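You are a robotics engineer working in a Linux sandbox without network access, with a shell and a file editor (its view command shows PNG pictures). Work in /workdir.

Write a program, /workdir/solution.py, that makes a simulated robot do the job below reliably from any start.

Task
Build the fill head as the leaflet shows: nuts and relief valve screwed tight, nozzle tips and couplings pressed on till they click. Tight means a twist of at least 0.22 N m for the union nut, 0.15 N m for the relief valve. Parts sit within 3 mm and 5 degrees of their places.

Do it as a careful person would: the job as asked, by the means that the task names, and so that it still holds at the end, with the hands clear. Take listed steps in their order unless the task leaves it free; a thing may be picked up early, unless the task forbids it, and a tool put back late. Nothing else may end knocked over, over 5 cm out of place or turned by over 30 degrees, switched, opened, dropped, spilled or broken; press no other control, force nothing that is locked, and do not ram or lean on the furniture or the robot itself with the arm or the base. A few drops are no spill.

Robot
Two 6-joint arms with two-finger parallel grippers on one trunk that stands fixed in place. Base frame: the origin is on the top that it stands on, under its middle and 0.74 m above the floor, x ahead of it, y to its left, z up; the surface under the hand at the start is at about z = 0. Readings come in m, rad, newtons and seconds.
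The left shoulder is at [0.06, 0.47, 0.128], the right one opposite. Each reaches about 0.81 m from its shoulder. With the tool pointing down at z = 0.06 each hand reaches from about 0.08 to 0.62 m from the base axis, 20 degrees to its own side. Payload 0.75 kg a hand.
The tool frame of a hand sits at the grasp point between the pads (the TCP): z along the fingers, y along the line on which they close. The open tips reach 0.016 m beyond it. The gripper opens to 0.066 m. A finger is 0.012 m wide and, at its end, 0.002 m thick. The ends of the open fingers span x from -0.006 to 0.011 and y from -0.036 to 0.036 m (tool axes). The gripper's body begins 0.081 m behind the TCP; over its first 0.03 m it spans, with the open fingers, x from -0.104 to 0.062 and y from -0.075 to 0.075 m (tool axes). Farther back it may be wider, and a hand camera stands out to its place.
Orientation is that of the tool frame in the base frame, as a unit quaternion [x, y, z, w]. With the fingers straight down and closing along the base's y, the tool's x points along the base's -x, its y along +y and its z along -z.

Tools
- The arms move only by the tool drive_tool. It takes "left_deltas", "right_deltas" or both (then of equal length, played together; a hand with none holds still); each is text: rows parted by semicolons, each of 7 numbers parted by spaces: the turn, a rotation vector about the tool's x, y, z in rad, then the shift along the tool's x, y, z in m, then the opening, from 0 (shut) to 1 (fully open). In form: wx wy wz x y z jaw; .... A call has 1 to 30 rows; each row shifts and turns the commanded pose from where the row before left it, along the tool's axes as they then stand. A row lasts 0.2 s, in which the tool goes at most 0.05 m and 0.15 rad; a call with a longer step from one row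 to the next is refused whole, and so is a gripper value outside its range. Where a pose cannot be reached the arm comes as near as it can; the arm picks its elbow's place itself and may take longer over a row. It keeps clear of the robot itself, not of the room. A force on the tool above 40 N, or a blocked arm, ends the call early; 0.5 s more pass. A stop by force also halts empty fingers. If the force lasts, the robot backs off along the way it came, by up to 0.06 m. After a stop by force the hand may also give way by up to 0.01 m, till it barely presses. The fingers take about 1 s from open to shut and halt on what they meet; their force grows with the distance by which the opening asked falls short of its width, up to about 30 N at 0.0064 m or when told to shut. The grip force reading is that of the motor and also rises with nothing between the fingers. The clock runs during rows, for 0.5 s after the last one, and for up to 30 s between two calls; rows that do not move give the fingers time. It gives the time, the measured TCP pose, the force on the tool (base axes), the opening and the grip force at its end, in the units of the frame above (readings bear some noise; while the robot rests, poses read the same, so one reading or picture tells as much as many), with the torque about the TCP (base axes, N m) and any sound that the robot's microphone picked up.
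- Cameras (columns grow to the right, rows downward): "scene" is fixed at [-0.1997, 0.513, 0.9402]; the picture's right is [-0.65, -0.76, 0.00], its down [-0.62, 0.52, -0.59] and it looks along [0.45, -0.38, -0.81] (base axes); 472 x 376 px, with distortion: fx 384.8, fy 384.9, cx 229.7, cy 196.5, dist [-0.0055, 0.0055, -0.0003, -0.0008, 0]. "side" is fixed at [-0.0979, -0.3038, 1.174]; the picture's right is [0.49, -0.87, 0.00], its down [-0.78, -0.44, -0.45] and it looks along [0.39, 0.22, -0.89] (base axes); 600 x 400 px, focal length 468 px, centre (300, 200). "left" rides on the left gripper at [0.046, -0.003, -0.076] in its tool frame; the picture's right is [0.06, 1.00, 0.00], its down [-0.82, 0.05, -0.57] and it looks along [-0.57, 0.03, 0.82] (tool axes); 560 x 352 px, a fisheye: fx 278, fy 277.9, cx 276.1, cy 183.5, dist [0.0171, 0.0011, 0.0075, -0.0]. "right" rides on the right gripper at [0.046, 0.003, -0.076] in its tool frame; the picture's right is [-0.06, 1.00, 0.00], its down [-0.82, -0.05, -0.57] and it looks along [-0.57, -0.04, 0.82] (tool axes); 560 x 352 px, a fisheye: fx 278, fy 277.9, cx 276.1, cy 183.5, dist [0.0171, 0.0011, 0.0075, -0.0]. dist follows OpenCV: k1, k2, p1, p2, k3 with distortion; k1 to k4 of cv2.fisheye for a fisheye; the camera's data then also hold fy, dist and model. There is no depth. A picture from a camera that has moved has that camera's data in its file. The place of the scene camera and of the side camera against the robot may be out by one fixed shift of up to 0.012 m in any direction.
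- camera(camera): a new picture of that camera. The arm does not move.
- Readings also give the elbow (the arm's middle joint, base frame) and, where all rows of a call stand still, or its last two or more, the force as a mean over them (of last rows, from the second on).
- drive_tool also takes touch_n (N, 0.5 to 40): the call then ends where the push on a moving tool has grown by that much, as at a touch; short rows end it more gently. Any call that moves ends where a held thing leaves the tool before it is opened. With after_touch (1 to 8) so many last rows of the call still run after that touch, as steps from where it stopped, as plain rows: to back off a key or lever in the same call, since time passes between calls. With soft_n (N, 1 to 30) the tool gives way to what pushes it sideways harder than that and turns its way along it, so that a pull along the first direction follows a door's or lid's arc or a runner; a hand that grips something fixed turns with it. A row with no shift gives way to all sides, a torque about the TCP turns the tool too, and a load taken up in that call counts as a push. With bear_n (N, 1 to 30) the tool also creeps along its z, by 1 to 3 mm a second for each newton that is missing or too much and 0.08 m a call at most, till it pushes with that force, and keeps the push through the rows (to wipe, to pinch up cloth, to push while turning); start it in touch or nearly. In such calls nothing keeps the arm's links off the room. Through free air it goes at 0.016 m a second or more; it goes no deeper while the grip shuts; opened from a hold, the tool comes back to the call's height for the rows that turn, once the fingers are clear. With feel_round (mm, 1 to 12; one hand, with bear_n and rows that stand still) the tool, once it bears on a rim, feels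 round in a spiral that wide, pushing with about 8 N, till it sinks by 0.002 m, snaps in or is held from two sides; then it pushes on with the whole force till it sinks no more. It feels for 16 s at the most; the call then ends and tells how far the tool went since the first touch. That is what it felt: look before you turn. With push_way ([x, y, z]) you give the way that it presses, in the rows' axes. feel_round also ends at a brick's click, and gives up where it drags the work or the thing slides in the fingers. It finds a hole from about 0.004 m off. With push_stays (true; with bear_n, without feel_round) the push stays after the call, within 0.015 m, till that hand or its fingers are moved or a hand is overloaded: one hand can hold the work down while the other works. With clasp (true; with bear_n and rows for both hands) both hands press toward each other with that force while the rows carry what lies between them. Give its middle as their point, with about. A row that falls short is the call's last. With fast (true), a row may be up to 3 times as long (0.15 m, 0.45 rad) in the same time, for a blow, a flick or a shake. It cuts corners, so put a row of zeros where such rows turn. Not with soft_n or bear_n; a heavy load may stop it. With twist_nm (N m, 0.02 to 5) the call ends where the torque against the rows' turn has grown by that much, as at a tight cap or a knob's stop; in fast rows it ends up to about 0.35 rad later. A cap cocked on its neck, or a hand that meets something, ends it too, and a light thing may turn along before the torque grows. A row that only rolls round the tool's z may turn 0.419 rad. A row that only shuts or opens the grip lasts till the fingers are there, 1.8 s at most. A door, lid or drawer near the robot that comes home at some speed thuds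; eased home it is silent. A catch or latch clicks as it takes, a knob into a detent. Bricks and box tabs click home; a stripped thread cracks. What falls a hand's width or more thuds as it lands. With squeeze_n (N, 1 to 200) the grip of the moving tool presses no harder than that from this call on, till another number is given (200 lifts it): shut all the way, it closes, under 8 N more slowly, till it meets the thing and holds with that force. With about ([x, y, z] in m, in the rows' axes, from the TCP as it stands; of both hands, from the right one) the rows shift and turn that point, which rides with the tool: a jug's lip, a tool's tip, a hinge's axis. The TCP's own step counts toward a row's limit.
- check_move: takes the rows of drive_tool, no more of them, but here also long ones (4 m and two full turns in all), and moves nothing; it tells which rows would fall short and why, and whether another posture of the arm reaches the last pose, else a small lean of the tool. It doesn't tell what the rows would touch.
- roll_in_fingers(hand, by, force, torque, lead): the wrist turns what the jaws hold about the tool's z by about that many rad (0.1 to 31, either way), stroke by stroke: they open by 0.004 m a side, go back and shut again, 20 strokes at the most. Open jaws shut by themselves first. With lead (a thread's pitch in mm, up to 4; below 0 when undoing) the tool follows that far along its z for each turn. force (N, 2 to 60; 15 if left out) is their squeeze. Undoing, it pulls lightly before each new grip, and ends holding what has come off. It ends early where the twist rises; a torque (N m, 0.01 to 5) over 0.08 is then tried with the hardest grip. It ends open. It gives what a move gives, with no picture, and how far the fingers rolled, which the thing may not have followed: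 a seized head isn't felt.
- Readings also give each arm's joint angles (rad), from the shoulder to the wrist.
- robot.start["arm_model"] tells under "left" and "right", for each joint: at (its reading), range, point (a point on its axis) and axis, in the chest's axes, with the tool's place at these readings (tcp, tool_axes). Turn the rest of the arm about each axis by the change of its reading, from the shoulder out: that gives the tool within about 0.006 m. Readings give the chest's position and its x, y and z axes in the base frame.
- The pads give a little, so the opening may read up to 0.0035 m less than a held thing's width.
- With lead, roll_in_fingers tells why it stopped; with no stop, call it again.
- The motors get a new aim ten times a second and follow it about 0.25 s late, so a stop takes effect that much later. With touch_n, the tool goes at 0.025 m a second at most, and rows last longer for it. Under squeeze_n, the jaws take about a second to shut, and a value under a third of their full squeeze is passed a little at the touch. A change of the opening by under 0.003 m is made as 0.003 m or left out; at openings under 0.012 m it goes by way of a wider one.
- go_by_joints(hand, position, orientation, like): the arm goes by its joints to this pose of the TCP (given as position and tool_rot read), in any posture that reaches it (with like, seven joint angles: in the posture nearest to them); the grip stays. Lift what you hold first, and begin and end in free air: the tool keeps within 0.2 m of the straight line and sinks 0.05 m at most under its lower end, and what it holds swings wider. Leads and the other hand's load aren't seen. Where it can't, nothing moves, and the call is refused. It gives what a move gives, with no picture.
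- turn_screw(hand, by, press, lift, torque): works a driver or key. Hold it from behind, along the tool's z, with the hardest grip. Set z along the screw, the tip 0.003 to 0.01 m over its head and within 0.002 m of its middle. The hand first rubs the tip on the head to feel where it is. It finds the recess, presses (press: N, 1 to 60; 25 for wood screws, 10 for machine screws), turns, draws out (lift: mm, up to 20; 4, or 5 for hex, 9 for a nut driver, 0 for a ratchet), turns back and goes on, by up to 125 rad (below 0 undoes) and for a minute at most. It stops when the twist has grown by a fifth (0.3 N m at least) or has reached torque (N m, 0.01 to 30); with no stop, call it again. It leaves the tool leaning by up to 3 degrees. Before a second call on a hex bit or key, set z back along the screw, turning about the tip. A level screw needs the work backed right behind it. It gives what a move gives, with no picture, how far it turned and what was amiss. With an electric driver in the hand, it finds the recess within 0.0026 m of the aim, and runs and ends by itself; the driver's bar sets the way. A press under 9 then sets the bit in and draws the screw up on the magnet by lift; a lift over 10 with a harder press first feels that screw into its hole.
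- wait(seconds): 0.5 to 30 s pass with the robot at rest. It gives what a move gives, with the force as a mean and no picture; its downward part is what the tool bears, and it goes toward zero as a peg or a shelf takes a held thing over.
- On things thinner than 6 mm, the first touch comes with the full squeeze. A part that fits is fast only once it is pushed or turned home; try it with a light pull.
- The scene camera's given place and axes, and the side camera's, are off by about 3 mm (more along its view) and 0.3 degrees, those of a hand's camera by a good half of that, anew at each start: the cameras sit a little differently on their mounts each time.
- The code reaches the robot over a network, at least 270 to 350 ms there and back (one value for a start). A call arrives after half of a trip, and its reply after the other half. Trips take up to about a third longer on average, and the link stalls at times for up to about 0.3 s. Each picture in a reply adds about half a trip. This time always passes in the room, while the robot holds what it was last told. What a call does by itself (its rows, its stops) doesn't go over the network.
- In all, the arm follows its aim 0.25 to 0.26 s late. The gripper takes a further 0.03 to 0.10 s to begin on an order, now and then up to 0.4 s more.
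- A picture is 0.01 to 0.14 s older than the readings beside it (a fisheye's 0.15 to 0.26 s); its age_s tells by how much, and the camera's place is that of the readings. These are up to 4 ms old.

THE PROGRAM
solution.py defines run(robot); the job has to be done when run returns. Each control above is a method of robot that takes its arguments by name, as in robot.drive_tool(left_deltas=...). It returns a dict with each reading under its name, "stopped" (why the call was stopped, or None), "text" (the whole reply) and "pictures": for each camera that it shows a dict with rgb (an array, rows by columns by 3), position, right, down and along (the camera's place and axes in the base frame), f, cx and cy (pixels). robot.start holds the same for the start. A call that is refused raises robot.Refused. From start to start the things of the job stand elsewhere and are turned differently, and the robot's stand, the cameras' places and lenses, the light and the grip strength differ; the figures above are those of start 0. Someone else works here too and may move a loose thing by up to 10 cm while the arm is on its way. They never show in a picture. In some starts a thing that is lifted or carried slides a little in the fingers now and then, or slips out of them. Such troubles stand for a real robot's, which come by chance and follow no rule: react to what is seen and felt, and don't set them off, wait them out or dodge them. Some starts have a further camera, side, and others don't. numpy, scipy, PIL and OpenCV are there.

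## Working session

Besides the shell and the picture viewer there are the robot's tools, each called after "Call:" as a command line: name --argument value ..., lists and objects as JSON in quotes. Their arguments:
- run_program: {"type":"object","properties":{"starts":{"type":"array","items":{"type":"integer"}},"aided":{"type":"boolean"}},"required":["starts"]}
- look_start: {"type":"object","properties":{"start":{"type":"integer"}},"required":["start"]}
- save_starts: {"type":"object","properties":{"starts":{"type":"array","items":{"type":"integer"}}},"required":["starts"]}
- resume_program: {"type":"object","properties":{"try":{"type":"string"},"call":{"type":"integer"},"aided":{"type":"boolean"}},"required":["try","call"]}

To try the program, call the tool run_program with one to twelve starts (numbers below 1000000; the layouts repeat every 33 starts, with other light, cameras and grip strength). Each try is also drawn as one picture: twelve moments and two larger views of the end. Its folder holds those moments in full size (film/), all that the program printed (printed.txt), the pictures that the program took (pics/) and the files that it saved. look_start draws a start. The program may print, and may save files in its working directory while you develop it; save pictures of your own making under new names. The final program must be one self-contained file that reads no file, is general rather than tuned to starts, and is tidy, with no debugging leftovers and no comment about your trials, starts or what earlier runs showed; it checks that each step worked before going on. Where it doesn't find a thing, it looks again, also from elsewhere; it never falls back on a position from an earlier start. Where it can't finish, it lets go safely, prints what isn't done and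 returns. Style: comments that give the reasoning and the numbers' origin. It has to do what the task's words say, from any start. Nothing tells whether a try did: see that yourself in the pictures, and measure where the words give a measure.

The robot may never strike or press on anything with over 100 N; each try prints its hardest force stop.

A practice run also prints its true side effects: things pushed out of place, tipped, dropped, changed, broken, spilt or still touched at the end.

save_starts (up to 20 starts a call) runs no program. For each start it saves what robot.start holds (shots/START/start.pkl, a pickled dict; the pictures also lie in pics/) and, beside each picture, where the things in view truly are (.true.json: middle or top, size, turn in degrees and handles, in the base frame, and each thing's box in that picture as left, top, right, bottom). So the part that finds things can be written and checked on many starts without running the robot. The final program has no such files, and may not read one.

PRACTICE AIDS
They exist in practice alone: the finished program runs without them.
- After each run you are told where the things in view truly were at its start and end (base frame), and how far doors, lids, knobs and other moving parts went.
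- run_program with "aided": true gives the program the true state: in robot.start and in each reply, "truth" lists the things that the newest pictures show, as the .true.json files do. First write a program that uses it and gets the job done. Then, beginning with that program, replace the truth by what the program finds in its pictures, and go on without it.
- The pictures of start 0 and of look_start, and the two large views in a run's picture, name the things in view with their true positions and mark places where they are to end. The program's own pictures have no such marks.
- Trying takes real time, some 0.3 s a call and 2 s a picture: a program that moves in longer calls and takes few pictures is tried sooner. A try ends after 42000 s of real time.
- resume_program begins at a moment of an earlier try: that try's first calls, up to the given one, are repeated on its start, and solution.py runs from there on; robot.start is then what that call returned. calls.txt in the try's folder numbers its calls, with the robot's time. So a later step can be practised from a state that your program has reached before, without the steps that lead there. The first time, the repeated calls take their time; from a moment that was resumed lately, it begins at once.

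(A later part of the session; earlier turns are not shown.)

Call:
run_program --starts '[61,62,63,65,67,68,69,70]'

```text
start 61: the program ran to its end; ended at 2997 s after 1596 calls; force stops 1, the hardest at 40 N; side effects: none; picture: runs/052_start61/film.png
truly, at the start (base frame, m): fill tube middle [0.381, 0.471, 0.066], turned -99.0 degrees; can bell middle [0.118, -0.326, 0.015], turned -89.0 degrees; fill tube middle [0.375, 0.426, 0.066], turned -99.0 degrees; can bell middle [0.422, -0.079, 0.015], turned -54.0 degrees; fill tube middle [0.368, 0.382, 0.066], turned -99.0 degrees; can bell middle [0.362, 0.028, 0.015], turned -67.0 degrees; fill tube middle [0.361, 0.337, 0.066], turned -99.0 degrees; can bell middle [0.424, -0.268, 0.015], turned 153.0 degrees; union nut middle [0.399, 0.135, 0.009], turned 4.0 degrees; nozzle tip middle [0.235, -0.148, 0.009], turned 58.0 degrees; union nut middle [0.398, 0.216, 0.009], turned -158.0 degrees; nozzle tip middle [0.113, -0.007, 0.009], turned -92.0 degrees; union nut middle [0.122, 0.309, 0.009], turned 41.0 degrees; nozzle tip middle [0.229, -0.402, 0.009], turned 15.0 degrees; union nut middle [0.095, 0.233, 0.009], turned -124.0 degrees; nozzle tip middle [0.243, -0.303, 0.009], turned 133.0 degrees
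truly, at the end (base frame, m): fill tube middle [0.282, 0.175, 0.102], turned -155.0 degrees; can bell middle [0.282, 0.175, 0.081], turned -71.0 degrees; fill tube middle [0.282, 0.105, 0.102], turned -144.0 degrees; can bell middle [0.281, 0.036, 0.081], turned -38.0 degrees; fill tube middle [0.282, 0.035, 0.102], turned -156.0 degrees; can bell middle [0.282, -0.035, 0.081], turned -55.0 degrees; fill tube middle [0.282, -0.035, 0.102], turned -105.0 degrees; can bell middle [0.282, 0.104, 0.081], turned 71.0 degrees; union nut middle [0.282, -0.035, 0.057], turned 72.0 degrees; nozzle tip middle [0.282, -0.035, 0.16], turned -7.0 degrees; union nut middle [0.282, 0.035, 0.057], turned -78.0 degrees; nozzle tip middle [0.282, 0.035, 0.16], turned -127.0 degrees; union nut middle [0.282, 0.175, 0.057], turned -84.0 degrees; nozzle tip middle [0.282, 0.175, 0.16], turned -105.0 degrees; union nut middle [0.282, 0.105, 0.057], turned 74.0 degrees; nozzle tip middle [0.282, 0.105, 0.16], turned -104.0 degrees
The fill head is complete.

start 62: the program ran to its end; ended at 2790 s after 1339 calls; force stops 0; side effects: none; picture: runs/052_start62/film.png
truly, at the start (base frame, m): fill tube middle [0.282, 0.266, 0.066], turned -54.0 degrees; can bell middle [0.216, -0.367, 0.015], turned -123.0 degrees; fill tube middle [0.308, 0.23, 0.066], turned -54.0 degrees; can bell middle [0.434, -0.108, 0.015], turned 124.0 degrees; fill tube middle [0.335, 0.193, 0.066], turned -54.0 degrees; can bell middle [0.468, -0.259, 0.015], turned -143.0 degrees; fill tube middle [0.362, 0.157, 0.066], turned -54.0 degrees; can bell middle [0.235, -0.579, 0.015], turned 157.0 degrees; union nut middle [0.452, 0.186, 0.009], turned -33.0 degrees; nozzle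 tip middle [0.378, -0.339, 0.009], turned 0.0 degrees; union nut middle [0.394, 0.356, 0.009], turned 7.0 degrees; nozzle tip middle [0.239, -0.288, 0.009], turned -26.0 degrees; union nut middle [0.212, 0.06, 0.009], turned 141.0 degrees; nozzle tip middle [0.295, -0.381, 0.009], turned 67.0 degrees; union nut middle [0.188, 0.255, 0.009], turned -30.0 degrees; nozzle tip middle [0.497, -0.479, 0.009], turned -75.0 degrees
truly, at the end (base frame, m): fill tube middle [0.332, 0.025, 0.102], turned -66.0 degrees; can bell middle [0.331, -0.045, 0.081], turned -95.0 degrees; fill tube middle [0.332, -0.045, 0.102], turned 55.0 degrees; can bell middle [0.332, -0.185, 0.081], turned 120.0 degrees; fill tube middle [0.332, -0.115, 0.102], turned 47.0 degrees; can bell middle [0.331, -0.116, 0.081], turned -128.0 degrees; fill tube middle [0.332, -0.185, 0.102], turned -91.0 degrees; can bell middle [0.332, 0.025, 0.081], turned -104.0 degrees; union nut middle [0.332, -0.115, 0.057], turned -167.0 degrees; nozzle tip middle [0.332, -0.115, 0.16], turned -19.0 degrees; union nut middle [0.332, 0.025, 0.057], turned 90.0 degrees; nozzle tip middle [0.332, -0.185, 0.16], turned 64.0 degrees; union nut middle [0.332, -0.185, 0.057], turned 111.0 degrees; nozzle tip middle [0.332, -0.045, 0.16], turned 27.0 degrees; union nut middle [0.332, -0.045, 0.057], turned -134.0 degrees; nozzle tip middle [0.332, 0.025, 0.16], turned 88.0 degrees
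The fill head is complete.

start 63: the program ran to its end; ended at 2852 s after 1392 calls; force stops 0; side effects: none; picture: runs/052_start63/film.png
truly, at the start (base frame, m): fill tube middle [0.375, 0.365, 0.066], turned -106.0 degrees; can bell middle [0.331, -0.285, 0.015], turned -116.0 degrees; fill tube middle [0.362, 0.322, 0.066], turned -106.0 degrees; can bell middle [0.134, -0.027, 0.015], turned -136.0 degrees; fill tube middle [0.35, 0.279, 0.066], turned -106.0 degrees; can bell middle [0.212, -0.425, 0.015], turned -29.0 degrees; fill tube middle [0.338, 0.235, 0.066], turned -106.0 degrees; can bell middle [0.459, -0.234, 0.015], turned -177.0 degrees; union nut middle [0.404, 0.018, 0.009], turned 132.0 degrees; nozzle tip middle [0.433, -0.453, 0.009], turned -61.0 degrees; union nut middle [0.152, 0.192, 0.009], turned -18.0 degrees; nozzle tip middle [0.258, -0.357, 0.009], turned 121.0 degrees; union nut middle [0.223, 0.472, 0.009], turned 14.0 degrees; nozzle tip middle [0.424, -0.332, 0.009], turned 1.0 degrees; union nut middle [0.466, 0.243, 0.009], turned -135.0 degrees; nozzle tip middle [0.169, -0.274, 0.009], turned 61.0 degrees
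truly, at the end (base frame, m): fill tube middle [0.332, 0.075, 0.102], turned -155.0 degrees; can bell middle [0.332, -0.135, 0.081], turned -95.0 degrees; fill tube middle [0.332, 0.005, 0.102], turned -139.0 degrees; can bell middle [0.332, -0.065, 0.081], turned -162.0 degrees; fill tube middle [0.332, -0.065, 0.102], turned -142.0 degrees; can bell middle [0.332, 0.076, 0.081], turned 35.0 degrees; fill tube middle [0.332, -0.135, 0.102], turned -143.0 degrees; can bell middle [0.332, 0.005, 0.081], turned -147.0 degrees; union nut middle [0.332, -0.135, 0.057], turned -165.0 degrees; nozzle tip middle [0.332, 0.075, 0.16], turned -46.0 degrees; union nut middle [0.332, -0.065, 0.057], turned 56.0 degrees; nozzle tip middle [0.332, 0.005, 0.16], turned 52.0 degrees; union nut middle [0.332, 0.075, 0.057], turned 169.0 degrees; nozzle tip middle [0.332, -0.065, 0.16], turned -8.0 degrees; union nut middle [0.332, 0.005, 0.057], turned -140.0 degrees; nozzle tip middle [0.332, -0.135, 0.16], turned -6.0 degrees
The fill head is complete.

start 65: the program ran to its end; ended at 2536 s after 1269 calls; force stops 0; side effects: none; picture: runs/052_start65/film.png
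truly, at the start (base frame, m): fill tube middle [0.47, 0.352, 0.066], turned -101.0 degrees; can bell middle [0.442, -0.172, 0.015], turned -52.0 degrees; fill tube middle [0.462, 0.308, 0.066], turned -101.0 degrees; can bell middle [0.476, -0.362, 0.015], turned -128.0 degrees; fill tube middle [0.453, 0.264, 0.066], turned -101.0 degrees; can bell middle [0.288, -0.219, 0.015], turned 98.0 degrees; fill tube middle [0.444, 0.22, 0.066], turned -101.0 degrees; can bell middle [0.326, -0.474, 0.015], turned -145.0 degrees; union nut middle [0.399, -0.041, 0.009], turned 180.0 degrees; nozzle tip middle [0.307, -0.335, 0.009], turned 122.0 degrees; union nut middle [0.394, 0.054, 0.009], turned -5.0 degrees; nozzle tip middle [0.205, -0.025, 0.009], turned 159.0 degrees; union nut middle [0.274, 0.443, 0.009], turned 153.0 degrees; nozzle tip middle [0.217, -0.24, 0.009], turned -47.0 degrees; union nut middle [0.424, 0.49, 0.009], turned -46.0 degrees; nozzle tip middle [0.403, -0.332, 0.009], turned 78.0 degrees
truly, at the end (base frame, m): fill tube middle [0.332, 0.125, 0.102], turned -150.0 degrees; can bell middle [0.332, -0.085, 0.081], turned -26.0 degrees; fill tube middle [0.332, 0.055, 0.102], turned -147.0 degrees; can bell middle [0.331, 0.055, 0.081], turned 136.0 degrees; fill tube middle [0.332, -0.015, 0.102], turned -143.0 degrees; can bell middle [0.332, -0.015, 0.081], turned 106.0 degrees; fill tube middle [0.332, -0.085, 0.102], turned -156.0 degrees; can bell middle [0.332, 0.125, 0.081], turned -24.0 degrees; union nut middle [0.332, -0.085, 0.057], turned 152.0 degrees; nozzle tip middle [0.332, 0.055, 0.16], turned 0.0 degrees; union nut middle [0.332, -0.015, 0.057], turned 122.0 degrees; nozzle tip middle [0.332, -0.085, 0.16], turned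 5.0 degrees; union nut middle [0.332, 0.055, 0.057], turned -93.0 degrees; nozzle tip middle [0.332, -0.016, 0.16], turned 68.0 degrees; union nut middle [0.332, 0.125, 0.057], turned 14.0 degrees; nozzle tip middle [0.332, 0.125, 0.16], turned 8.0 degrees
The fill head is complete.

start 67: the program ran to its end; ended at 2958 s after 1390 calls; force stops 0; side effects: none; picture: runs/052_start67/film.png
truly, at the start (base frame, m): fill tube middle [0.394, 0.243, 0.066], turned -83.0 degrees; can bell middle [0.497, -0.078, 0.015], turned -26.0 degrees; fill tube middle [0.4, 0.198, 0.066], turned -83.0 degrees; can bell middle [0.624, -0.383, 0.015], turned 72.0 degrees; fill tube middle [0.405, 0.153, 0.066], turned -83.0 degrees; can bell middle [0.195, -0.282, 0.015], turned 90.0 degrees; fill tube middle [0.411, 0.109, 0.066], turned -83.0 degrees; can bell middle [0.418, -0.443, 0.015], turned -29.0 degrees; union nut middle [0.337, 0.364, 0.009], turned 98.0 degrees; nozzle tip middle [0.401, -0.279, 0.009], turned 45.0 degrees; union nut middle [0.224, -0.039, 0.009], turned -154.0 degrees; nozzle tip middle [0.202, -0.456, 0.009], turned -120.0 degrees; union nut middle [0.479, 0.016, 0.009], turned -5.0 degrees; nozzle tip middle [0.094, -0.283, 0.009], turned 106.0 degrees; union nut middle [0.285, 0.25, 0.009], turned -71.0 degrees; nozzle tip middle [0.595, -0.314, 0.009], turned -84.0 degrees
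truly, at the end (base frame, m): fill tube middle [0.332, 0.025, 0.102], turned -109.0 degrees; can bell middle [0.332, -0.115, 0.081], turned -10.0 degrees; fill tube middle [0.332, -0.045, 0.102], turned -144.0 degrees; can bell middle [0.332, 0.025, 0.081], turned 135.0 degrees; fill tube middle [0.332, -0.115, 0.102], turned -148.0 degrees; can bell middle [0.333, -0.185, 0.081], turned 93.0 degrees; fill tube middle [0.332, -0.185, 0.102], turned -108.0 degrees; can bell middle [0.332, -0.045, 0.081], turned 15.0 degrees; union nut middle [0.332, 0.025, 0.057], turned 161.0 degrees; nozzle tip middle [0.332, -0.185, 0.16], turned -22.0 degrees; union nut middle [0.332, -0.185, 0.057], turned -151.0 degrees; nozzle tip middle [0.332, 0.025, 0.16], turned -172.0 degrees; union nut middle [0.332, -0.115, 0.057], turned -49.0 degrees; nozzle tip middle [0.332, -0.115, 0.16], turned -10.0 degrees; union nut middle [0.332, -0.045, 0.057], turned -144.0 degrees; nozzle tip middle [0.332, -0.045, 0.16], turned 20.0 degrees
relief valve: the relief valve is not where it was
The fill head is complete.

start 68: the program ran to its end; ended at 3384 s after 1601 calls; force stops 0; side effects: none; picture: runs/052_start68/film.png
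truly, at the start (base frame, m): fill tube middle [0.297, 0.315, 0.066], turned -73.0 degrees; can bell middle [0.505, -0.102, 0.015], turned -71.0 degrees; fill tube middle [0.31, 0.272, 0.066], turned -73.0 degrees; can bell middle [0.254, -0.509, 0.015], turned -115.0 degrees; fill tube middle [0.323, 0.229, 0.066], turned -73.0 degrees; can bell middle [0.232, -0.421, 0.015], turned 64.0 degrees; fill tube middle [0.337, 0.187, 0.066], turned -73.0 degrees; can bell middle [0.544, -0.538, 0.015], turned 27.0 degrees; union nut middle [0.217, -0.03, 0.009], turned -2.0 degrees; nozzle tip middle [0.395, -0.312, 0.009], turned -60.0 degrees; union nut middle [0.377, -0.016, 0.009], turned 69.0 degrees; nozzle tip middle [0.398, -0.192, 0.009], turned -15.0 degrees; union nut middle [0.42, 0.08, 0.009], turned -43.0 degrees; nozzle tip middle [0.284, -0.322, 0.009], turned -157.0 degrees; union nut middle [0.562, 0.271, 0.009], turned -47.0 degrees; nozzle tip middle [0.324, -0.477, 0.009], turned -99.0 degrees
truly, at the end (base frame, m): fill tube middle [0.332, 0.025, 0.102], turned -98.0 degrees; can bell middle [0.333, -0.185, 0.081], turned -65.0 degrees; fill tube middle [0.332, -0.045, 0.102], turned -139.0 degrees; can bell middle [0.332, -0.045, 0.081], turned 73.0 degrees; fill tube middle [0.332, -0.115, 0.102], turned -142.0 degrees; can bell middle [0.332, -0.115, 0.081], turned 93.0 degrees; fill tube middle [0.332, -0.185, 0.102], turned -153.0 degrees; can bell middle [0.332, 0.025, 0.081], turned -46.0 degrees; union nut middle [0.332, -0.185, 0.057], turned -5.0 degrees; nozzle tip middle [0.332, -0.185, 0.16], turned 73.0 degrees; union nut middle [0.332, -0.045, 0.057], turned 22.0 degrees; nozzle tip middle [0.332, -0.115, 0.16], turned -112.0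 degrees; union nut middle [0.332, -0.115, 0.057], turned 25.0 degrees; nozzle tip middle [0.332, -0.045, 0.16], turned 34.0 degrees; union nut middle [0.332, 0.025, 0.057], turned -97.0 degrees; nozzle tip middle [0.332, 0.025, 0.16], turned 26.0 degrees
can bell 4: the can bell is not where it was
can bell 2: the can bell has slipped out of the fingers
The fill head is complete.

start 69: the program ran to its end; ended at 2699 s after 1278 calls; force stops 0; side effects: none; picture: runs/052_start69/film.png
truly, at the start (base frame, m): fill tube middle [0.271, 0.404, 0.066], turned -55.0 degrees; can bell middle [0.334, -0.272, 0.015], turned 2.0 degrees; fill tube middle [0.297, 0.366, 0.066], turned -55.0 degrees; can bell middle [0.46, -0.369, 0.015], turned -5.0 degrees; fill tube middle [0.322, 0.329, 0.066], turned -55.0 degrees; can bell middle [0.41, -0.04, 0.015], turned 29.0 degrees; fill tube middle [0.348, 0.292, 0.066], turned -55.0 degrees; can bell middle [0.578, -0.209, 0.015], turned 25.0 degrees; union nut middle [0.129, 0.009, 0.009], turned 180.0 degrees; nozzle tip middle [0.131, -0.138, 0.009], turned -81.0 degrees; union nut middle [0.435, 0.227, 0.009], turned -121.0 degrees; nozzle tip middle [0.192, -0.126, 0.009], turned 73.0 degrees; union nut middle [0.403, 0.037, 0.009], turned -120.0 degrees; nozzle tip middle [0.538, -0.322, 0.009], turned 169.0 degrees; union nut middle [0.444, 0.373, 0.009], turned 77.0 degrees; nozzle tip middle [0.463, -0.431, 0.009], turned 34.0 degrees
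truly, at the end (base frame, m): fill tube middle [0.332, 0.125, 0.102], turned -91.0 degrees; can bell middle [0.331, -0.015, 0.081], turned 26.0 degrees; fill tube middle [0.332, 0.055, 0.102], turned -66.0 degrees; can bell middle [0.332, 0.125, 0.081], turned 84.0 degrees; fill tube middle [0.332, -0.015, 0.102], turned -88.0 degrees; can bell middle [0.332, -0.085, 0.081], turned 67.0 degrees; fill tube middle [0.332, -0.085, 0.102], turned -74.0 degrees; can bell middle [0.331, 0.056, 0.081], turned 59.0 degrees; union nut middle [0.332, -0.015, 0.057], turned -117.0 degrees; nozzle tip middle [0.332, -0.015, 0.16], turned 82.0 degrees; union nut middle [0.332, 0.055, 0.057], turned -77.0 degrees; nozzle tip middle [0.332, -0.085, 0.16], turned -13.0 degrees; union nut middle [0.332, -0.085, 0.057], turned -130.0 degrees; nozzle tip middle [0.331, 0.055, 0.16], turned 114.0 degrees; union nut middle [0.332, 0.125, 0.057], turned 69.0 degrees; nozzle tip middle [0.332, 0.125, 0.16], turned 7.0 degrees
nozzle tip 4: the nozzle tip is not where it was
The fill head is complete.

start 70: the program ran to its end; ended at 2841 s after 1357 calls; force stops 1, the hardest at 42 N; side effects: none; picture: runs/052_start70/film.png
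truly, at the start (base frame, m): fill tube middle [0.335, 0.479, 0.066], turned -70.0 degrees; can bell middle [0.353, 0.124, 0.015], turned -21.0 degrees; fill tube middle [0.351, 0.436, 0.066], turned -70.0 degrees; can bell middle [0.483, -0.402, 0.015], turned 0.0 degrees; fill tube middle [0.367, 0.394, 0.066], turned -70.0 degrees; can bell middle [0.376, -0.11, 0.015], turned -7.0 degrees; fill tube middle [0.382, 0.352, 0.066], turned -70.0 degrees; can bell middle [0.371, -0.332, 0.015], turned -16.0 degrees; union nut middle [0.387, 0.263, 0.009], turned -100.0 degrees; nozzle tip middle [0.244, -0.174, 0.009], turned 147.0 degrees; union nut middle [0.233, 0.319, 0.009], turned -7.0 degrees; nozzle tip middle [0.08, -0.008, 0.009], turned 79.0 degrees; union nut middle [0.096, 0.153, 0.009], turned -26.0 degrees; nozzle tip middle [0.461, -0.154, 0.009], turned -65.0 degrees; union nut middle [0.221, 0.485, 0.009], turned -42.0 degrees; nozzle tip middle [0.343, -0.179, 0.009], turned -48.0 degrees
truly, at the end (base frame, m): fill tube middle [0.282, 0.175, 0.102], turned -115.0 degrees; can bell middle [0.282, 0.034, 0.081], turned -59.0 degrees; fill tube middle [0.282, 0.105, 0.102], turned -156.0 degrees; can bell middle [0.281, 0.176, 0.081], turned 108.0 degrees; fill tube middle [0.282, 0.035, 0.102], turned -140.0 degrees; can bell middle [0.281, -0.035, 0.081], turned 1.0 degrees; fill tube middle [0.282, -0.035, 0.102], turned -46.0 degrees; can bell middle [0.281, 0.105, 0.081], turned 55.0 degrees; union nut middle [0.282, 0.035, 0.057], turned -112.0 degrees; nozzle tip middle [0.282, -0.036, 0.16], turned 38.0 degrees; union nut middle [0.282, 0.105, 0.057], turned -90.0 degrees; nozzle tip middle [0.282, 0.175, 0.16], turned -67.0 degrees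; union nut middle [0.282, -0.035, 0.057], turned -68.0 degrees; nozzle tip middle [0.282, 0.105, 0.16], turned -61.0 degrees; union nut middle [0.282, 0.175, 0.057], turned 123.0 degrees; nozzle tip middle [0.282, 0.035, 0.16], turned -87.0 degrees
The fill head is complete.
```

```bash
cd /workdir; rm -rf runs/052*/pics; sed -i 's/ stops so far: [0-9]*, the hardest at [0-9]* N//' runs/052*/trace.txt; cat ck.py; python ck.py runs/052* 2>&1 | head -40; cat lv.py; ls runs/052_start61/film
```

```text
# per run: pressed seats' last PUSH state and last gauge; screwed seats' last gauge; bells' last gauge
import sys,re,glob,collections
import numpy as np
H=collections.defaultdict(list); AX=collections.defaultdict(list)
for f in sorted(sum((glob.glob('runs/%s*/trace.txt'%p) for p in sys.argv[1:]),[])):
    push=[];g=None;heard=[]
    for l in open(f):
        if l.startswith('PUSH'): push.append('True' in l)
        if l.startswith('GAUGE'): g=[float(x) for x in re.findall(r'-?\d+\.\d*',l)]
        if 'heard' in l: heard.append(re.search(r'heard:[^\n]{0,30}',l).group(0).strip())
        if l.startswith('DONE'):
            name=' '.join(l.split()[1:3])
            if g: H[name].append(g[2]); AX[name].append(np.hypot(*g[3:5]))
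            if push and (not push[-1] or len(push)>1): print(f.split('/')[1],l.strip()[:30],push,g,heard)
            elif [h for h in heard if 'snap' not in h]: print(f.split('/')[1],l.strip()[:30],heard)
            push=[];g=None;heard=[]
for k in H: print(k,len(H[k]),'h %.1f +- %.1f [%.1f %.1f]'%(np.mean(H[k]),np.std(H[k]),min(H[k]),max(H[k])),'ax max %.1f'%max(AX[k]))
# last hand picture of each run, cropped round the posts
from off import *
ims=[]
for run in sys.argv[1:]:
    L=views(run); c=load(run); v=mkview(L[-1]); uv=v.pixels(apply(c.manifold,STUD_PLACE*.5+BEER_PLACE*.5+.02*Z))
    im=cv2.resize(v.rgb.astype(np.uint8),(420,264),interpolation=cv2.INTER_AREA); cv2.putText(im,run,(3,14),0,.5,(255,255,0),1); ims.append(im)
util.save('m',util.grid(ims,4))
00_0s.png
01_59s.png
02_151s.png
03_251s.png
04_419s.png
05_647s.png
06_1003s.png
07_1234s.png
08_1523s.png
09_1882s.png
10_2570s.png
11_2997s.png
```

```bash
cd /workdir; python ck.py 052; python lv.py $(ls runs | grep ^052); for r in runs/052*; do echo $r $(grep -c "^WAY removal" $r/trace.txt) removals; grep "^WAY removal" $r/trace.txt | cut -c1-120; done
```

```text
052_start61 DONE black coupling on BEER 15 [True, True] [0.2, 0.3, 0.3, -0.1, 0.1] ['heard: snap']
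052_start62 DONE black coupling on BEER 13 [True, True] [0.3, 0.3, 1.2, -0.0, -0.6] ['heard: snap']
052_start63 DONE black coupling on BEER 13 [True, True] [0.1, 0.2, 0.7, 0.2, -0.2] ['heard: snap']
052_start65 DONE black coupling on BEER 12 [True, True] [0.1, 0.7, -0.6, 0.2, -0.4] ['heard: snap']
052_start67 DONE black coupling on BEER 13 [True, True] [-0.7, 0.1, 0.8, 0.8, 0.0] ['heard: snap']
052_start68 DONE can bell 2 1166 2578s cpu ['heard: thud, thud stopped in row 16']
relief valve 8 h -0.0 +- 0.3 [-0.4 0.5] ax max 1.3
fill tube 32 h -0.3 +- 0.3 [-1.3 0.4] ax max 0.6
union nut 32 h -0.2 +- 0.3 [-1.1 0.5] ax max 0.8
can bell 32 h 0.5 +- 0.3 [0.1 1.5] ax max 0.8
nozzle tip 32 h 0.1 +- 0.5 [-0.9 1.0] ax max 1.1
grey coupling 8 h 0.6 +- 0.1 [0.4 0.8] ax max 0.7
black coupling 8 h 0.7 +- 0.6 [-0.6 1.5] ax max 0.8
runs/052_start61 1 removals
WAY removal nozzle tip [108.  -7.   9.] ('right', '90/270/0.5', '1.2', array([ 128., -140.]))
runs/052_start62 0 removals
runs/052_start63 1 removals
WAY removal coupling [230. -26.  12.] ('left', '99/90/0.5', '1.9', array([136.,  80.]))
runs/052_start65 0 removals
runs/052_start67 1 removals
WAY removal relief valve [385. -96.  12.] ('right', '108/112/0.5', '2.5', array([155.,  -9.]))
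runs/052_start68 0 removals
runs/052_start69 0 removals
runs/052_start70 2 removals
WAY removal coupling [ 281. -116.   12.] ('right', '90', '4.4', array([  96., -100.]))
WAY removal nozzle tip [76. -6.  9.] ('left', '108/90/0.5', '2.5', array([108., 140.]))
```

View /workdir/v/m.png

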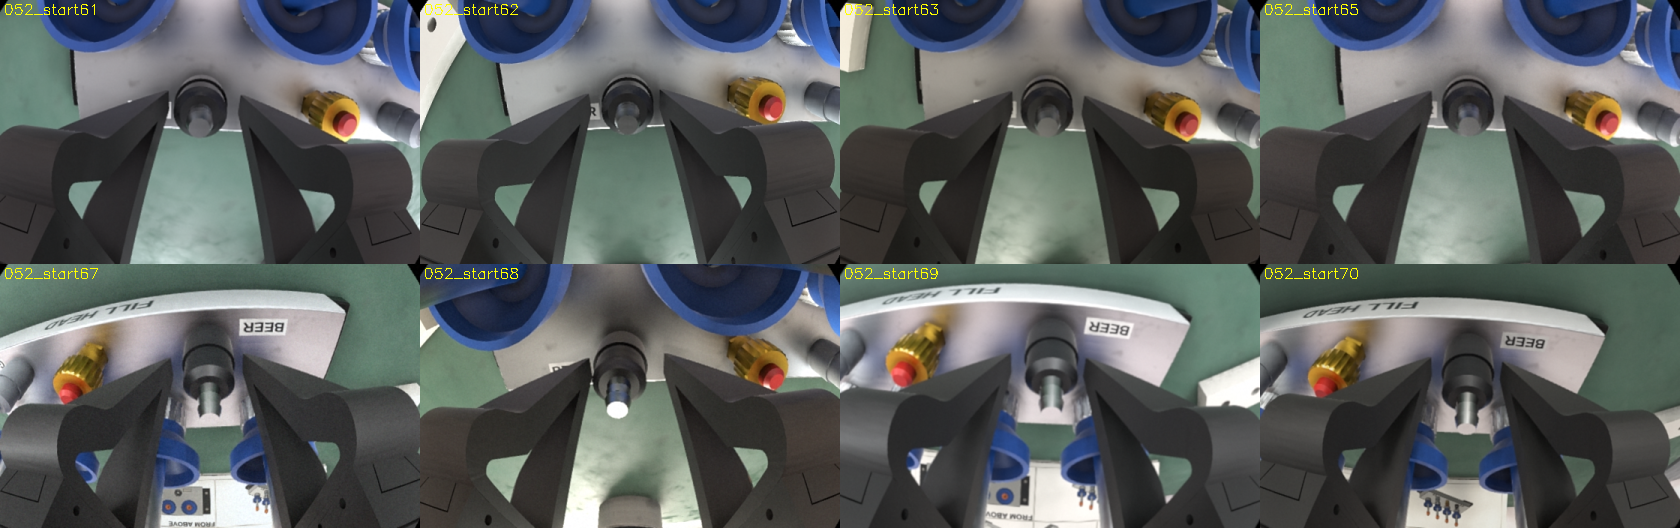

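```bash
cd /workdir; ls src; cat build.sh; cat src/0* src/10_geometry.py src/25_things.py 2>/dev/null
```

```text
10_geometry.py
20_shapes.py
25_things.py
30_camera.py
35_plan.py
40_arm.py
45_space.py
50_cell.py
55_grasps.py
58_ways.py
60_hands.py
65_fitting.py
70_job.py
#!/bin/bash
# usage: build.sh [experiment.py]  -> solution.py (src + experiment) and lib.py (src only)
cd /workdir
python - "$@" <<'PY'
import glob,sys
t="\n\n".join(open(f).read().strip("\n")+"\n" for f in sorted(glob.glob("src/*.py")))
open("lib.py","w").write(t)
for f in sys.argv[1:]: t+="\n\n"+open(f).read()
open("solution.py","w").write(t)
PY
python -m py_compile solution.py
"""Builds the fill head: relief valve, fill tubes, union nuts, can bells, nozzle tips, couplings.

The arms' readings are degrees off, so everything is placed by the hand cameras:

1. Each arm looks at the bolted manifold from several postures and learns its own errors.
2. The table is surveyed from above, and the loose parts are found by their outlines.
3. Seat by seat, in the leaflet's order, a part is brought over: set down and taken anew on
   the way where no one grip will do. It is then screwed or pressed home, and its height gauged.
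4. Whatever doesn't work out raises Trouble: the hands are cleared, the seat and the table are
   looked at again, and the step is tried anew, by another grip if there is one.

Lengths are in m and angles in rad, unless they are said to be otherwise.
"""
import re
from collections import Counter, namedtuple
from copy import copy
from functools import lru_cache
from itertools import islice, product

import cv2
import numpy as np
from scipy.ndimage import binary_dilation, binary_erosion, label
from scipy.spatial import ConvexHull
from scipy.spatial.transform import Rotation

X, Y, Z = np.eye(3)
MM = 0.001


# --------------------------------------------------------------------------
# Poses: 4 x 4 matrices. A twist is a turn (rad) followed by a shift (m).
# --------------------------------------------------------------------------

def rot_y(a):
    c, s = np.cos(a), np.sin(a)
    return np.array([[c, 0, s], [0, 1, 0], [-s, 0, c]])


def rot_z(a):
    c, s = np.cos(a), np.sin(a)
    return np.array([[c, -s, 0], [s, c, 0], [0, 0, 1]])


def frame(turn=None, at=(0, 0, 0)):
    T = np.eye(4)
    if turn is not None:
        T[:3, :3] = turn
    T[:3, 3] = at
    return T


def invert(T):
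    return frame(T[:3, :3].T, -T[:3, :3].T @ T[:3, 3])


def apply(T, points):
    return np.asarray(points) @ T[:3, :3].T + T[:3, 3]


def shifted(T, by):
    return frame(at=by) @ T


def from_twist(x):
    return frame(cv2.Rodrigues(np.array(x[:3], float))[0], x[3:])


def to_twist(T):
    return np.r_[Rotation.from_matrix(T[:3, :3]).as_rotvec(), T[:3, 3]]


def steps(poses):
    """The twists that lead from each pose to the next."""
    return [to_twist(invert(a) @ b) for a, b in zip(poses, poses[1:])]


def carry_over(T):
    """The matrix that takes a small twist in T's own axes to one in its parent's."""
    R, (x, y, z) = T[:3, :3], T[:3, 3]
    skew = np.array([[0, -z, y], [z, 0, -x], [-y, x, 0]])
    return np.block([[R, np.zeros((3, 3))], [skew @ R, R]])


def norm(v):
    return np.linalg.norm(v, axis=-1)


def unit(v):
    return v / (norm(v)[..., None] + 1e-12)


def heading(v):
    return np.arctan2(v[1], v[0])


def wrap(a):
    return (a + np.pi) % (2 * np.pi) - np.pi


def along(axis, at):
    """A pose at this point with its z along this axis."""
    axis = unit(np.asarray(axis, float))
    return frame(rot_z(heading(axis)) @ rot_y(np.arccos(np.clip(axis[2], -1, 1))), at)


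def spread(*sigmas):
    return np.diag(np.square(sigmas))


# --------------------------------------------------------------------------
# The things of the job. A part's z runs along its axis, from the end that
# goes on first. The manifold's origin is on the table, under its middle.
# --------------------------------------------------------------------------

PLATE_TOP = 43 * MM
PLATE = Box((-50, -150, 15), (50, 150, 43))
BRACKETS = Box((-50, -178, 0), (50, 178, 15))
PORT_PLACES = [np.array([22, y, 43]) * MM for y in (105, 35, -35, -105)]
BEER_PLACE, STUD_PLACE, GAS_PLACE = (np.array([-29, y, 43]) * MM for y in (70, 0, -70))
PORT = Turned([(12, 0), (12, 14)])
STUD = Turned([(10, 0), (10, 4), (5, 4), (5, 15.5)], WARM)
COLLAR = Turned([(11.3, 0), (11.3, 5)], DARK)
POST = Turned([(11.3, 0), (11.3, 5), (6.5, 5), (6.5, 20.5)])
RACK = Box((-96, -32.5, 0), (96, 32.5, 20.5))
# The leaflet leans back by about 30 degrees on a flat foot; its origin is the middle of its lower edge.
LEAFLET, LEAFLET_FOOT, LEAFLET_LEAN = Box((0, -220, 0), (4, 220, 310)), Box((0, -220, 0), (190, 220, 4)), 0.49
RACK_PLACES = [np.array([x, 0, 10]) * MM for x in (-67.5, -22.5, 22.5, 67.5)]


class Kind(Turned):
    """A sort of part.

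    rests are the angles of its axis from upright at which it can lie. waist is the height (mm)
    on its axis at which it is gripped, and shoulder that at which fingertips can press on it.
    What a picture shows of it are the outlines of some sections, (first corner, last corner,
    colour), and some rims, (radius, height, colour).
    """

    def __init__(self, name, hue, rests, waist, profile, sections=(), rims=(), shoulder=0):
        super().__init__(profile)
        self.name, self.hue, self.rests = name, hue, np.radians(rests)
        self.waist, self.shoulder = waist * MM, shoulder * MM
        self.girth = 2 * np.interp(self.waist, *self.profile.T[::-1])
        self.sections = [Turned(profile[first:last + 1], colour) for first, last, colour in sections]
        self.rims = [circle_edge(z * MM * Z, r * MM, colour, max(12, int(3 * r))) for r, z, colour in rims]

    def attitudes(self, count):
        """The ways in which it can rest, as (rest, yaw), with so many yaws for each lying one."""
        return [(rest, 2 * np.pi * k / count) for rest in self.rests for k in range(count if np.sin(rest) > 0.1 else 1)]

    def resting(self, rest, yaw, middle):
        """Its pose on the table, with the middle of its axis over this point."""
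        turn = rot_z(yaw) @ rot_y(rest)
        radius, height = self.profile.T
        lowest = (height * np.cos(rest) - radius * np.sin(rest)).min()
        return frame(turn, np.r_[middle[:2] - turn[:2, 2] * self.length / 2, -lowest])

    def marks(self, eye, lying):
        return [section.outline(eye) for section in self.sections] + self.rims

    def edges(self, eye, lying=False):
        found = np.vstack(self.marks(eye, lying))
        return found[~self.blocks(eye, found[:, :3] + unit(eye - found[:, :3]) * 0.6 * MM, -0.1 * MM)]

    def sketch(self, eye, lying):
        """The edges by which to seek it in a blurred picture."""
        return self.edges(eye, lying)


class Knurled(Kind):
    """Bare steel shines where it faces up; its upright faces mirror the table and can't be told from it."""

    def marks(self, eye, lying):
        if not lying and abs(unit(eye - self.length / 2 * Z)[2]) > 0.2:
            return self.rims
        found = [np.c_[rim[:, :9], 0 * rim[:, 9:]] for rim in self.rims[1::2] if abs(unit(eye - rim[0, :3])[2]) > 0.2]
        for z, outward in ((0, -Z), (self.length, Z)):
            ring = circle_edge(z * Z, self.radius - 0.4 * MM, ANY, 40)
            ring = ring[(ring[:, 6:9] * unit(eye - ring[:, :3])).sum(1) > 0.3]
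            found.append(edge(ring[:, :3], ring[:, 3:6], outward, BRIGHT))
        flanks = self.outline(eye)
        return found + [flanks[abs(flanks[:, 5]) > 0.9]]


class Brass(Kind):
    """Its knurled collar shines too unevenly to be placed by; but lying, it stands out from the green table."""

    def marks(self, eye, lying):
        return [Turned.outline(self, eye) + np.r_[np.zeros(9), WARM]] if lying else super().marks(eye, lying)


class Polished(Kind):
    """Lying, a steel tube mirrors the table with its flanks; its ends tell more, so they count more.

    Its back mirrors the ceiling. That stripe shows from afar, but shifts with the light.
    """

    STRIPE = Turned([(4, 14), (4, 100)], BRIGHT)

    def marks(self, eye, lying):
        found = np.vstack(super().marks(eye, lying))
        return [found[(abs(found[:, 5]) < 0.99) | (np.arange(len(found)) % (3 if lying else 1) == 0)]]

    def sketch(self, eye, lying):
        stripe = self.STRIPE.outline(eye)
        return np.vstack([self.edges(eye, lying), stripe[abs(stripe[:, 5]) > 0.99]])


TUBE = Polished("fill tube", "grey", [93], 88,
                [(6, 0), (6, 10), (10.5, 10), (10.5, 12.8), (6, 12.8), (6, 100), (5, 101), (4.5, 101), (4.5, 110.7), (3, 112)],
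                [(0, 9, ANY)], [(3, 112.05, -BRIGHT)])
NUT = Knurled("union nut", "grey", [0, 90, 180], 12, [(17, 0), (17, 18)], (),
              [(16.2, 18, BRIGHT), (6.6, 18, -BRIGHT), (16.2, 0, BRIGHT), (12, 0, -BRIGHT)])
BELL = Kind("can bell", "blue", [0, 63.4, 180], 25, [(16, 0), (16, 9), (26, 20), (26, 30)],
            [(0, 3, BLUE)], [(22.7, 30, DARK)])
TIP = Kind("nozzle tip", "orange", [90, 0], 10, [(9, 0), (9, 17), (4, 24)],
           [(0, 2, WARM)], [(2.05, 24, -BRIGHT), (4.8, -0.05, -BRIGHT)], shoulder=21)
VALVE = Brass("relief valve", "brass", [90, 0], 20,
             [(9.15, 0), (9.15, 14), (13, 14), (13, 27.5), (12, 28.5), (5.9, 28.5), (5.9, 33.3), (4, 35.6)],
             [(0, 1, WARM), (5, 7, RED)], [(12, 28.55, ANY)])
COUPLING = Kind("coupling", "grey", [95, 0], 11,
                [(12.4, 0), (12.4, 16.3), (10.95, 16.3), (10.95, 29.8), (8, 32.8), (4.1, 32.8), (4.1, 44), (3.4, 47.7)],
                [(0, 7, ANY)], [(3.4, 47.7, ANY), (10.95, 29.8, ANY), (7.9, 32.8, ANY)], shoulder=32.8)


class Seat:
    """Where a part belongs: place is that of its foot in the manifold's axes.

    Above that, its foot meets the top of what it goes on at entry, and till it is screwed or
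    pressed home it stays at rest. twist (N m) is what makes a screwed part tight.
    """

    def __init__(self, name, kind, base, height, entry, rest=0.0, twist=0.0):
        self.name, self.kind, self.place = name, kind, base + height * MM * Z
        self.entry, self.rest, self.twist = entry * MM, rest * MM, twist
        self.pressed = bool(rest and not twist)
        self.part, self.begun, self.clicked, self.done = None, False, False, False


def leaflet_steps():
    """The seats in the leaflet's order. The rack stands on the left, so the far port comes first."""
    ports = list(enumerate(PORT_PLACES, 1))[::-1]
    return [Seat("relief valve", VALVE, STUD_PLACE, 4.3, 11.2, 4.5, 0.15),
            *(Seat(f"fill tube {k}", TUBE, place, 3.5, 10.5) for k, place in ports),
            *(Seat(f"union nut {k}", NUT, place, 5, 111, 6, 0.22) for k, place in ports),
            *(Seat(f"can bell {k}", BELL, place, 23, 92.5) for k, place in ports),
            *(Seat(f"nozzle tip {k}", TIP, place, 105, 10.5, 7) for k, place in ports),
            Seat("grey coupling on GAS", COUPLING, GAS_PLACE, 5, 15.5, 6),
            Seat("black coupling on BEER", COUPLING, BEER_PLACE, 5, 15.5, 6)]


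def block_edges(box, eye):
    """The outline of a bright block on the dark table."""
    found = []
    for across, lengthwise in ((X, Y), (Y, X), (-X, Y), (-Y, X)):
        half, out = box.high @ lengthwise * lengthwise, abs(box.high @ across)
        # A side face that shows may look like the top or mirror the table, so either of its
        # edges may be the clear one; seen at a graze the two can't be told apart.
        graze = (eye @ across - out) / eye[2]
        heights = [box.high[2]] if graze < 0.01 else [] if graze < 0.12 else [box.high[2], box.low[2]]
        if box is PLATE and lengthwise is X:
            heights = [box.high[2]]     # black brackets cover the plate's ends
        for z in heights:
            middle = out * across + z * Z
            found.append(line_edge(middle - half, middle + half, across, BRIGHT, 5 * MM))
    return np.vstack(found)


PLATE_OUTLINE = block_edges(PLATE, Z)[:, :3]


def manifold_edges(eye):
    """The plate's outline, the ports' dark holes and the black collar, in the manifold's axes."""
    found = [block_edges(PLATE, eye), moved_edges(frame(at=BEER_PLACE), COLLAR.outline(eye - BEER_PLACE, 3 * MM))]
    for place in PORT_PLACES:
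        if unit(eye - place)[2] > 0.75:      # from lower down the hole's bright wall fills it
            found.append(circle_edge(place + 13 * MM * Z, 6.25 * MM, DARK, 16))
    return np.vstack(found)


class Body:
    """A shape at a pose in the room."""

    def __init__(self, shape, pose):
        self.shape, self.pose = shape, pose

    def blocks(self, eye, points, grow=0.0):
        back = invert(self.pose)
        return self.shape.blocks(apply(back, eye), apply(back, points), grow)

    def distance(self, points):
        return self.shape.distance(apply(invert(self.pose), points))

    def pieces(self):
        return [apply(self.pose, piece) for piece in self.shape.pieces]

    def skin(self):
        return apply(self.pose, self.shape.skin)


def resting_spread(pose, middle, shift, yaw, height=0.5 * MM, lean=0.01):
    """The spread of a thing's pose on the table, for twists in its own axes."""
    carry = carry_over(invert(pose) @ frame(at=middle))
    return carry @ spread(lean, lean, yaw, shift, shift, height) @ carry.T


class Rack(Body):
    def __init__(self, pose):
        super().__init__(RACK, pose)

    def middle(self):
        return self.pose[:3, 3]

    def edges(self, eye):
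        return block_edges(RACK, eye)

    def doubt(self, shift):
        return resting_spread(self.pose, self.middle(), shift, 0.03)


class Part(Body):
    """state is loose, held, fitted or lost. shade is its brightness against the table's."""

    def __init__(self, kind, pose, state="loose"):
        super().__init__(kind, pose)
        self.state, self.shade = state, 1.0

    def middle(self):
        return apply(self.pose, self.shape.length / 2 * Z)

    def edges(self, eye):
        return self.shape.edges(eye, abs(self.pose[2, 2]) < 0.8)

    def doubt(self, shift):
        """The spread of its pose. If it leans on something, its tilt and height are in doubt too."""
        lean = np.arccos(self.pose[2, 2].clip(-1, 1))
        propped = abs(np.r_[self.shape.rests, 0] - lean).min() > 0.05
        return resting_spread(self.pose, self.middle(), shift, 0.12, *[1.5 * MM, 0.05] * bool(propped))

    def turned_over(self):
        return Part(self.shape, self.pose @ frame(rot_y(np.pi), self.shape.length * Z))


def unhidden(edges_from, pose, bodies, grow=1.5 * MM):
    """The edges of a model at this pose, less those behind or right beside these bodies."""
    def visible(eye):
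        edges = edges_from(eye)
        eye, points = apply(pose, eye), apply(pose, edges[:, :3])
        points = points + unit(eye - points) * 3 * grow
        hidden = np.zeros(len(edges), bool)
        for body in bodies:
            hidden |= body.blocks(eye, points, grow)
        return edges[~hidden]
    return visible
```

```bash
cd /workdir; cat src/58_ways.py
```

```text
class Planner(Cell):
    RISE = 40 * MM      # over a loose part: the fingers then clear its neighbours, and it fills the picture

    def __init__(self, robot):
        super().__init__(robot)
        # How often a grip (kind, arm, lean) has come to nothing; it costs that much more.
        self.failures = Counter()

    def seat_pose(self, seat, height=0.0):
        return shifted(self.manifold, seat.place + height * Z)

    def bare_spots(self, part):
        """Places on the table with room for a part and the fingers, spread out, the most useful first."""
        grid = np.array(list(product(np.arange(0.1, 0.5, 0.02), np.arange(-0.5, 0.5, 0.02), [10 * MM])))
        room = np.min([body.distance(grid) for body in self.bodies([part])], 0) - part.shape.length / 2
        free = (room > 25 * MM) & (np.min([norm(grid - arm.shoulder) for arm in self.arms], 0) > 0.27)
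        grid, room = grid[free], room[free]
        # Both arms reach best in the middle, in front of the manifold.
        worth = np.minimum(room, 60 * MM) * 4 - norm(grid - 0.18 * X)
        spots = []
        for spot in grid[np.argsort(-worth)]:
            if all(norm(spot - other) > 0.05 + 0.12 * abs(spot[1]) for other in spots):
                spots.append(spot)
        return spots

    def stops(self, part, space, rests, seat=None):
        """Stations at which a part may wait: a tube in a free port, anything on the table."""
        kind = part.shape
        for other in self.seats if kind is TUBE else ():
            inside = self.seat_pose(other, 30 * MM)[None, :3, 3]
            taken = any(each.distance(inside)[0] < 0 for each in self.parts if each.state != "held")
            if other.kind is TUBE and other is not seat and not taken:
                yield self.seat_station(other, space)
        for spot, rest in product(self.bare_spots(part), rests):
            for yaw in np.arange(12) * 5 * np.pi / 6 if rest else [0]:
                yield Station(self, space, kind, kind.resting(rest, yaw, spot), self.RISE)

    def seat_station(self, seat, space, rise=None):
        height = 0 if seat.pressed else seat.rest
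        return Station(self, space, seat.kind, self.seat_pose(seat, height), rise or seat.entry - height + 15 * MM, seat)

    def way(self, part, seat):
        space = Space(self.bodies([part]))
        start = Station(self, space, part.shape, part.pose, self.RISE)
        return plan_way(start, self.seat_station(seat, space), self.stops(part, space, part.shape.rests[:2], seat))

    def to_come(self, kind):
        """What is yet to be fitted before the last part of this kind is needed."""
        last = max(k for k, seat in enumerate(self.seats) if seat.kind is kind)
        return [Body(seat.kind, self.seat_pose(seat)) for seat in self.seats[:last] if not seat.part]

    def cornered(self, part):
        """Whether a part lies so near the manifold that the fill head, as it grows, will cut it off."""
        coming = self.to_come(part.shape)
        if all(body.distance(part.middle()[None])[0] > 0.15 for body in coming):
            return False
        later = Station(self, Space(self.bodies(self.loose()) + coming), part.shape, part.pose, self.RISE)
        return not any(later.gap(hold) > 2 * LEAST_GAP for how in product(self.arms, STYLES) if (hold := later.hold(*how)))

    def removal(self, part, crowded):
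        """A leg that brings a part into the open, away from a crowded place; None if there is none."""
        kind, bodies = part.shape, self.bodies([part])
        start = Station(self, Space(bodies), kind, part.pose, self.RISE)
        # What stands on its head is laid on its side; no hand can turn it further in one go.
        stops = self.stops(part, Space(bodies + self.to_come(kind)), [np.pi / 2] if part.pose[2, 2] < -0.9 else kind.rests[:2])
        legs = (start.link(stop, STYLES + PINCHES) for stop in stops if not stop.seat and norm(stop.pose[:3, 3] - crowded) > 0.1)
        return min(islice(filter(None, legs), 4), key=lambda leg: leg.cost, default=None)

    def next_leg(self, seat):
        """The part to take up next for this seat, and where to bring it."""
        for part in self.loose():
            if part.shape is not seat.kind and self.cornered(part) and (leg := self.removal(part, part.middle())):
                return part, leg
        for part in self.candidates(seat):
            if way := self.way(part, seat):
                return part, way[0]
        # With no way for it, a part, or else one of its neighbours, is first brought into the open.
        for blocked in (part.middle() for part in self.candidates(seat)):
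            for part in sorted(self.loose(), key=lambda part: norm(part.middle() - blocked)):
                if norm(part.middle() - blocked) < 0.1 and (leg := self.removal(part, blocked)):
                    return part, leg
        # What was taken for such a part may be something else, so all of them are sought afresh.
        for part in self.loose():
            part.state = "lost" if part.shape is seat.kind else part.state
        raise Trouble("there is no " + seat.kind.name + " that a hand can bring")

    def loose(self):
        return [part for part in self.parts if part.state == "loose"]

    def candidates(self, seat):
        """The loose parts that may go on a seat: one that is perched on it, upright ones, then the nearest."""
        parts = [part for part in self.loose() if part.shape is seat.kind]
        if seat.kind is COUPLING:
            # The grey one goes on first, and is told by being at least 1.7 times as bright as the black one.
            parts.sort(key=lambda part: -part.shade)
            told = len(parts) < 2 or parts[0].shade > 1.3 * parts[1].shade
            return parts[:1] if told and COUPLING not in self.missing() else []
        away = {part: norm((part.middle() - self.seat_pose(seat)[:3, 3])[:2]) for part in parts}
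        return sorted(parts, key=lambda part: (away[part] > 20 * MM, part.pose[2, 2] < 0.99, away[part]))
```

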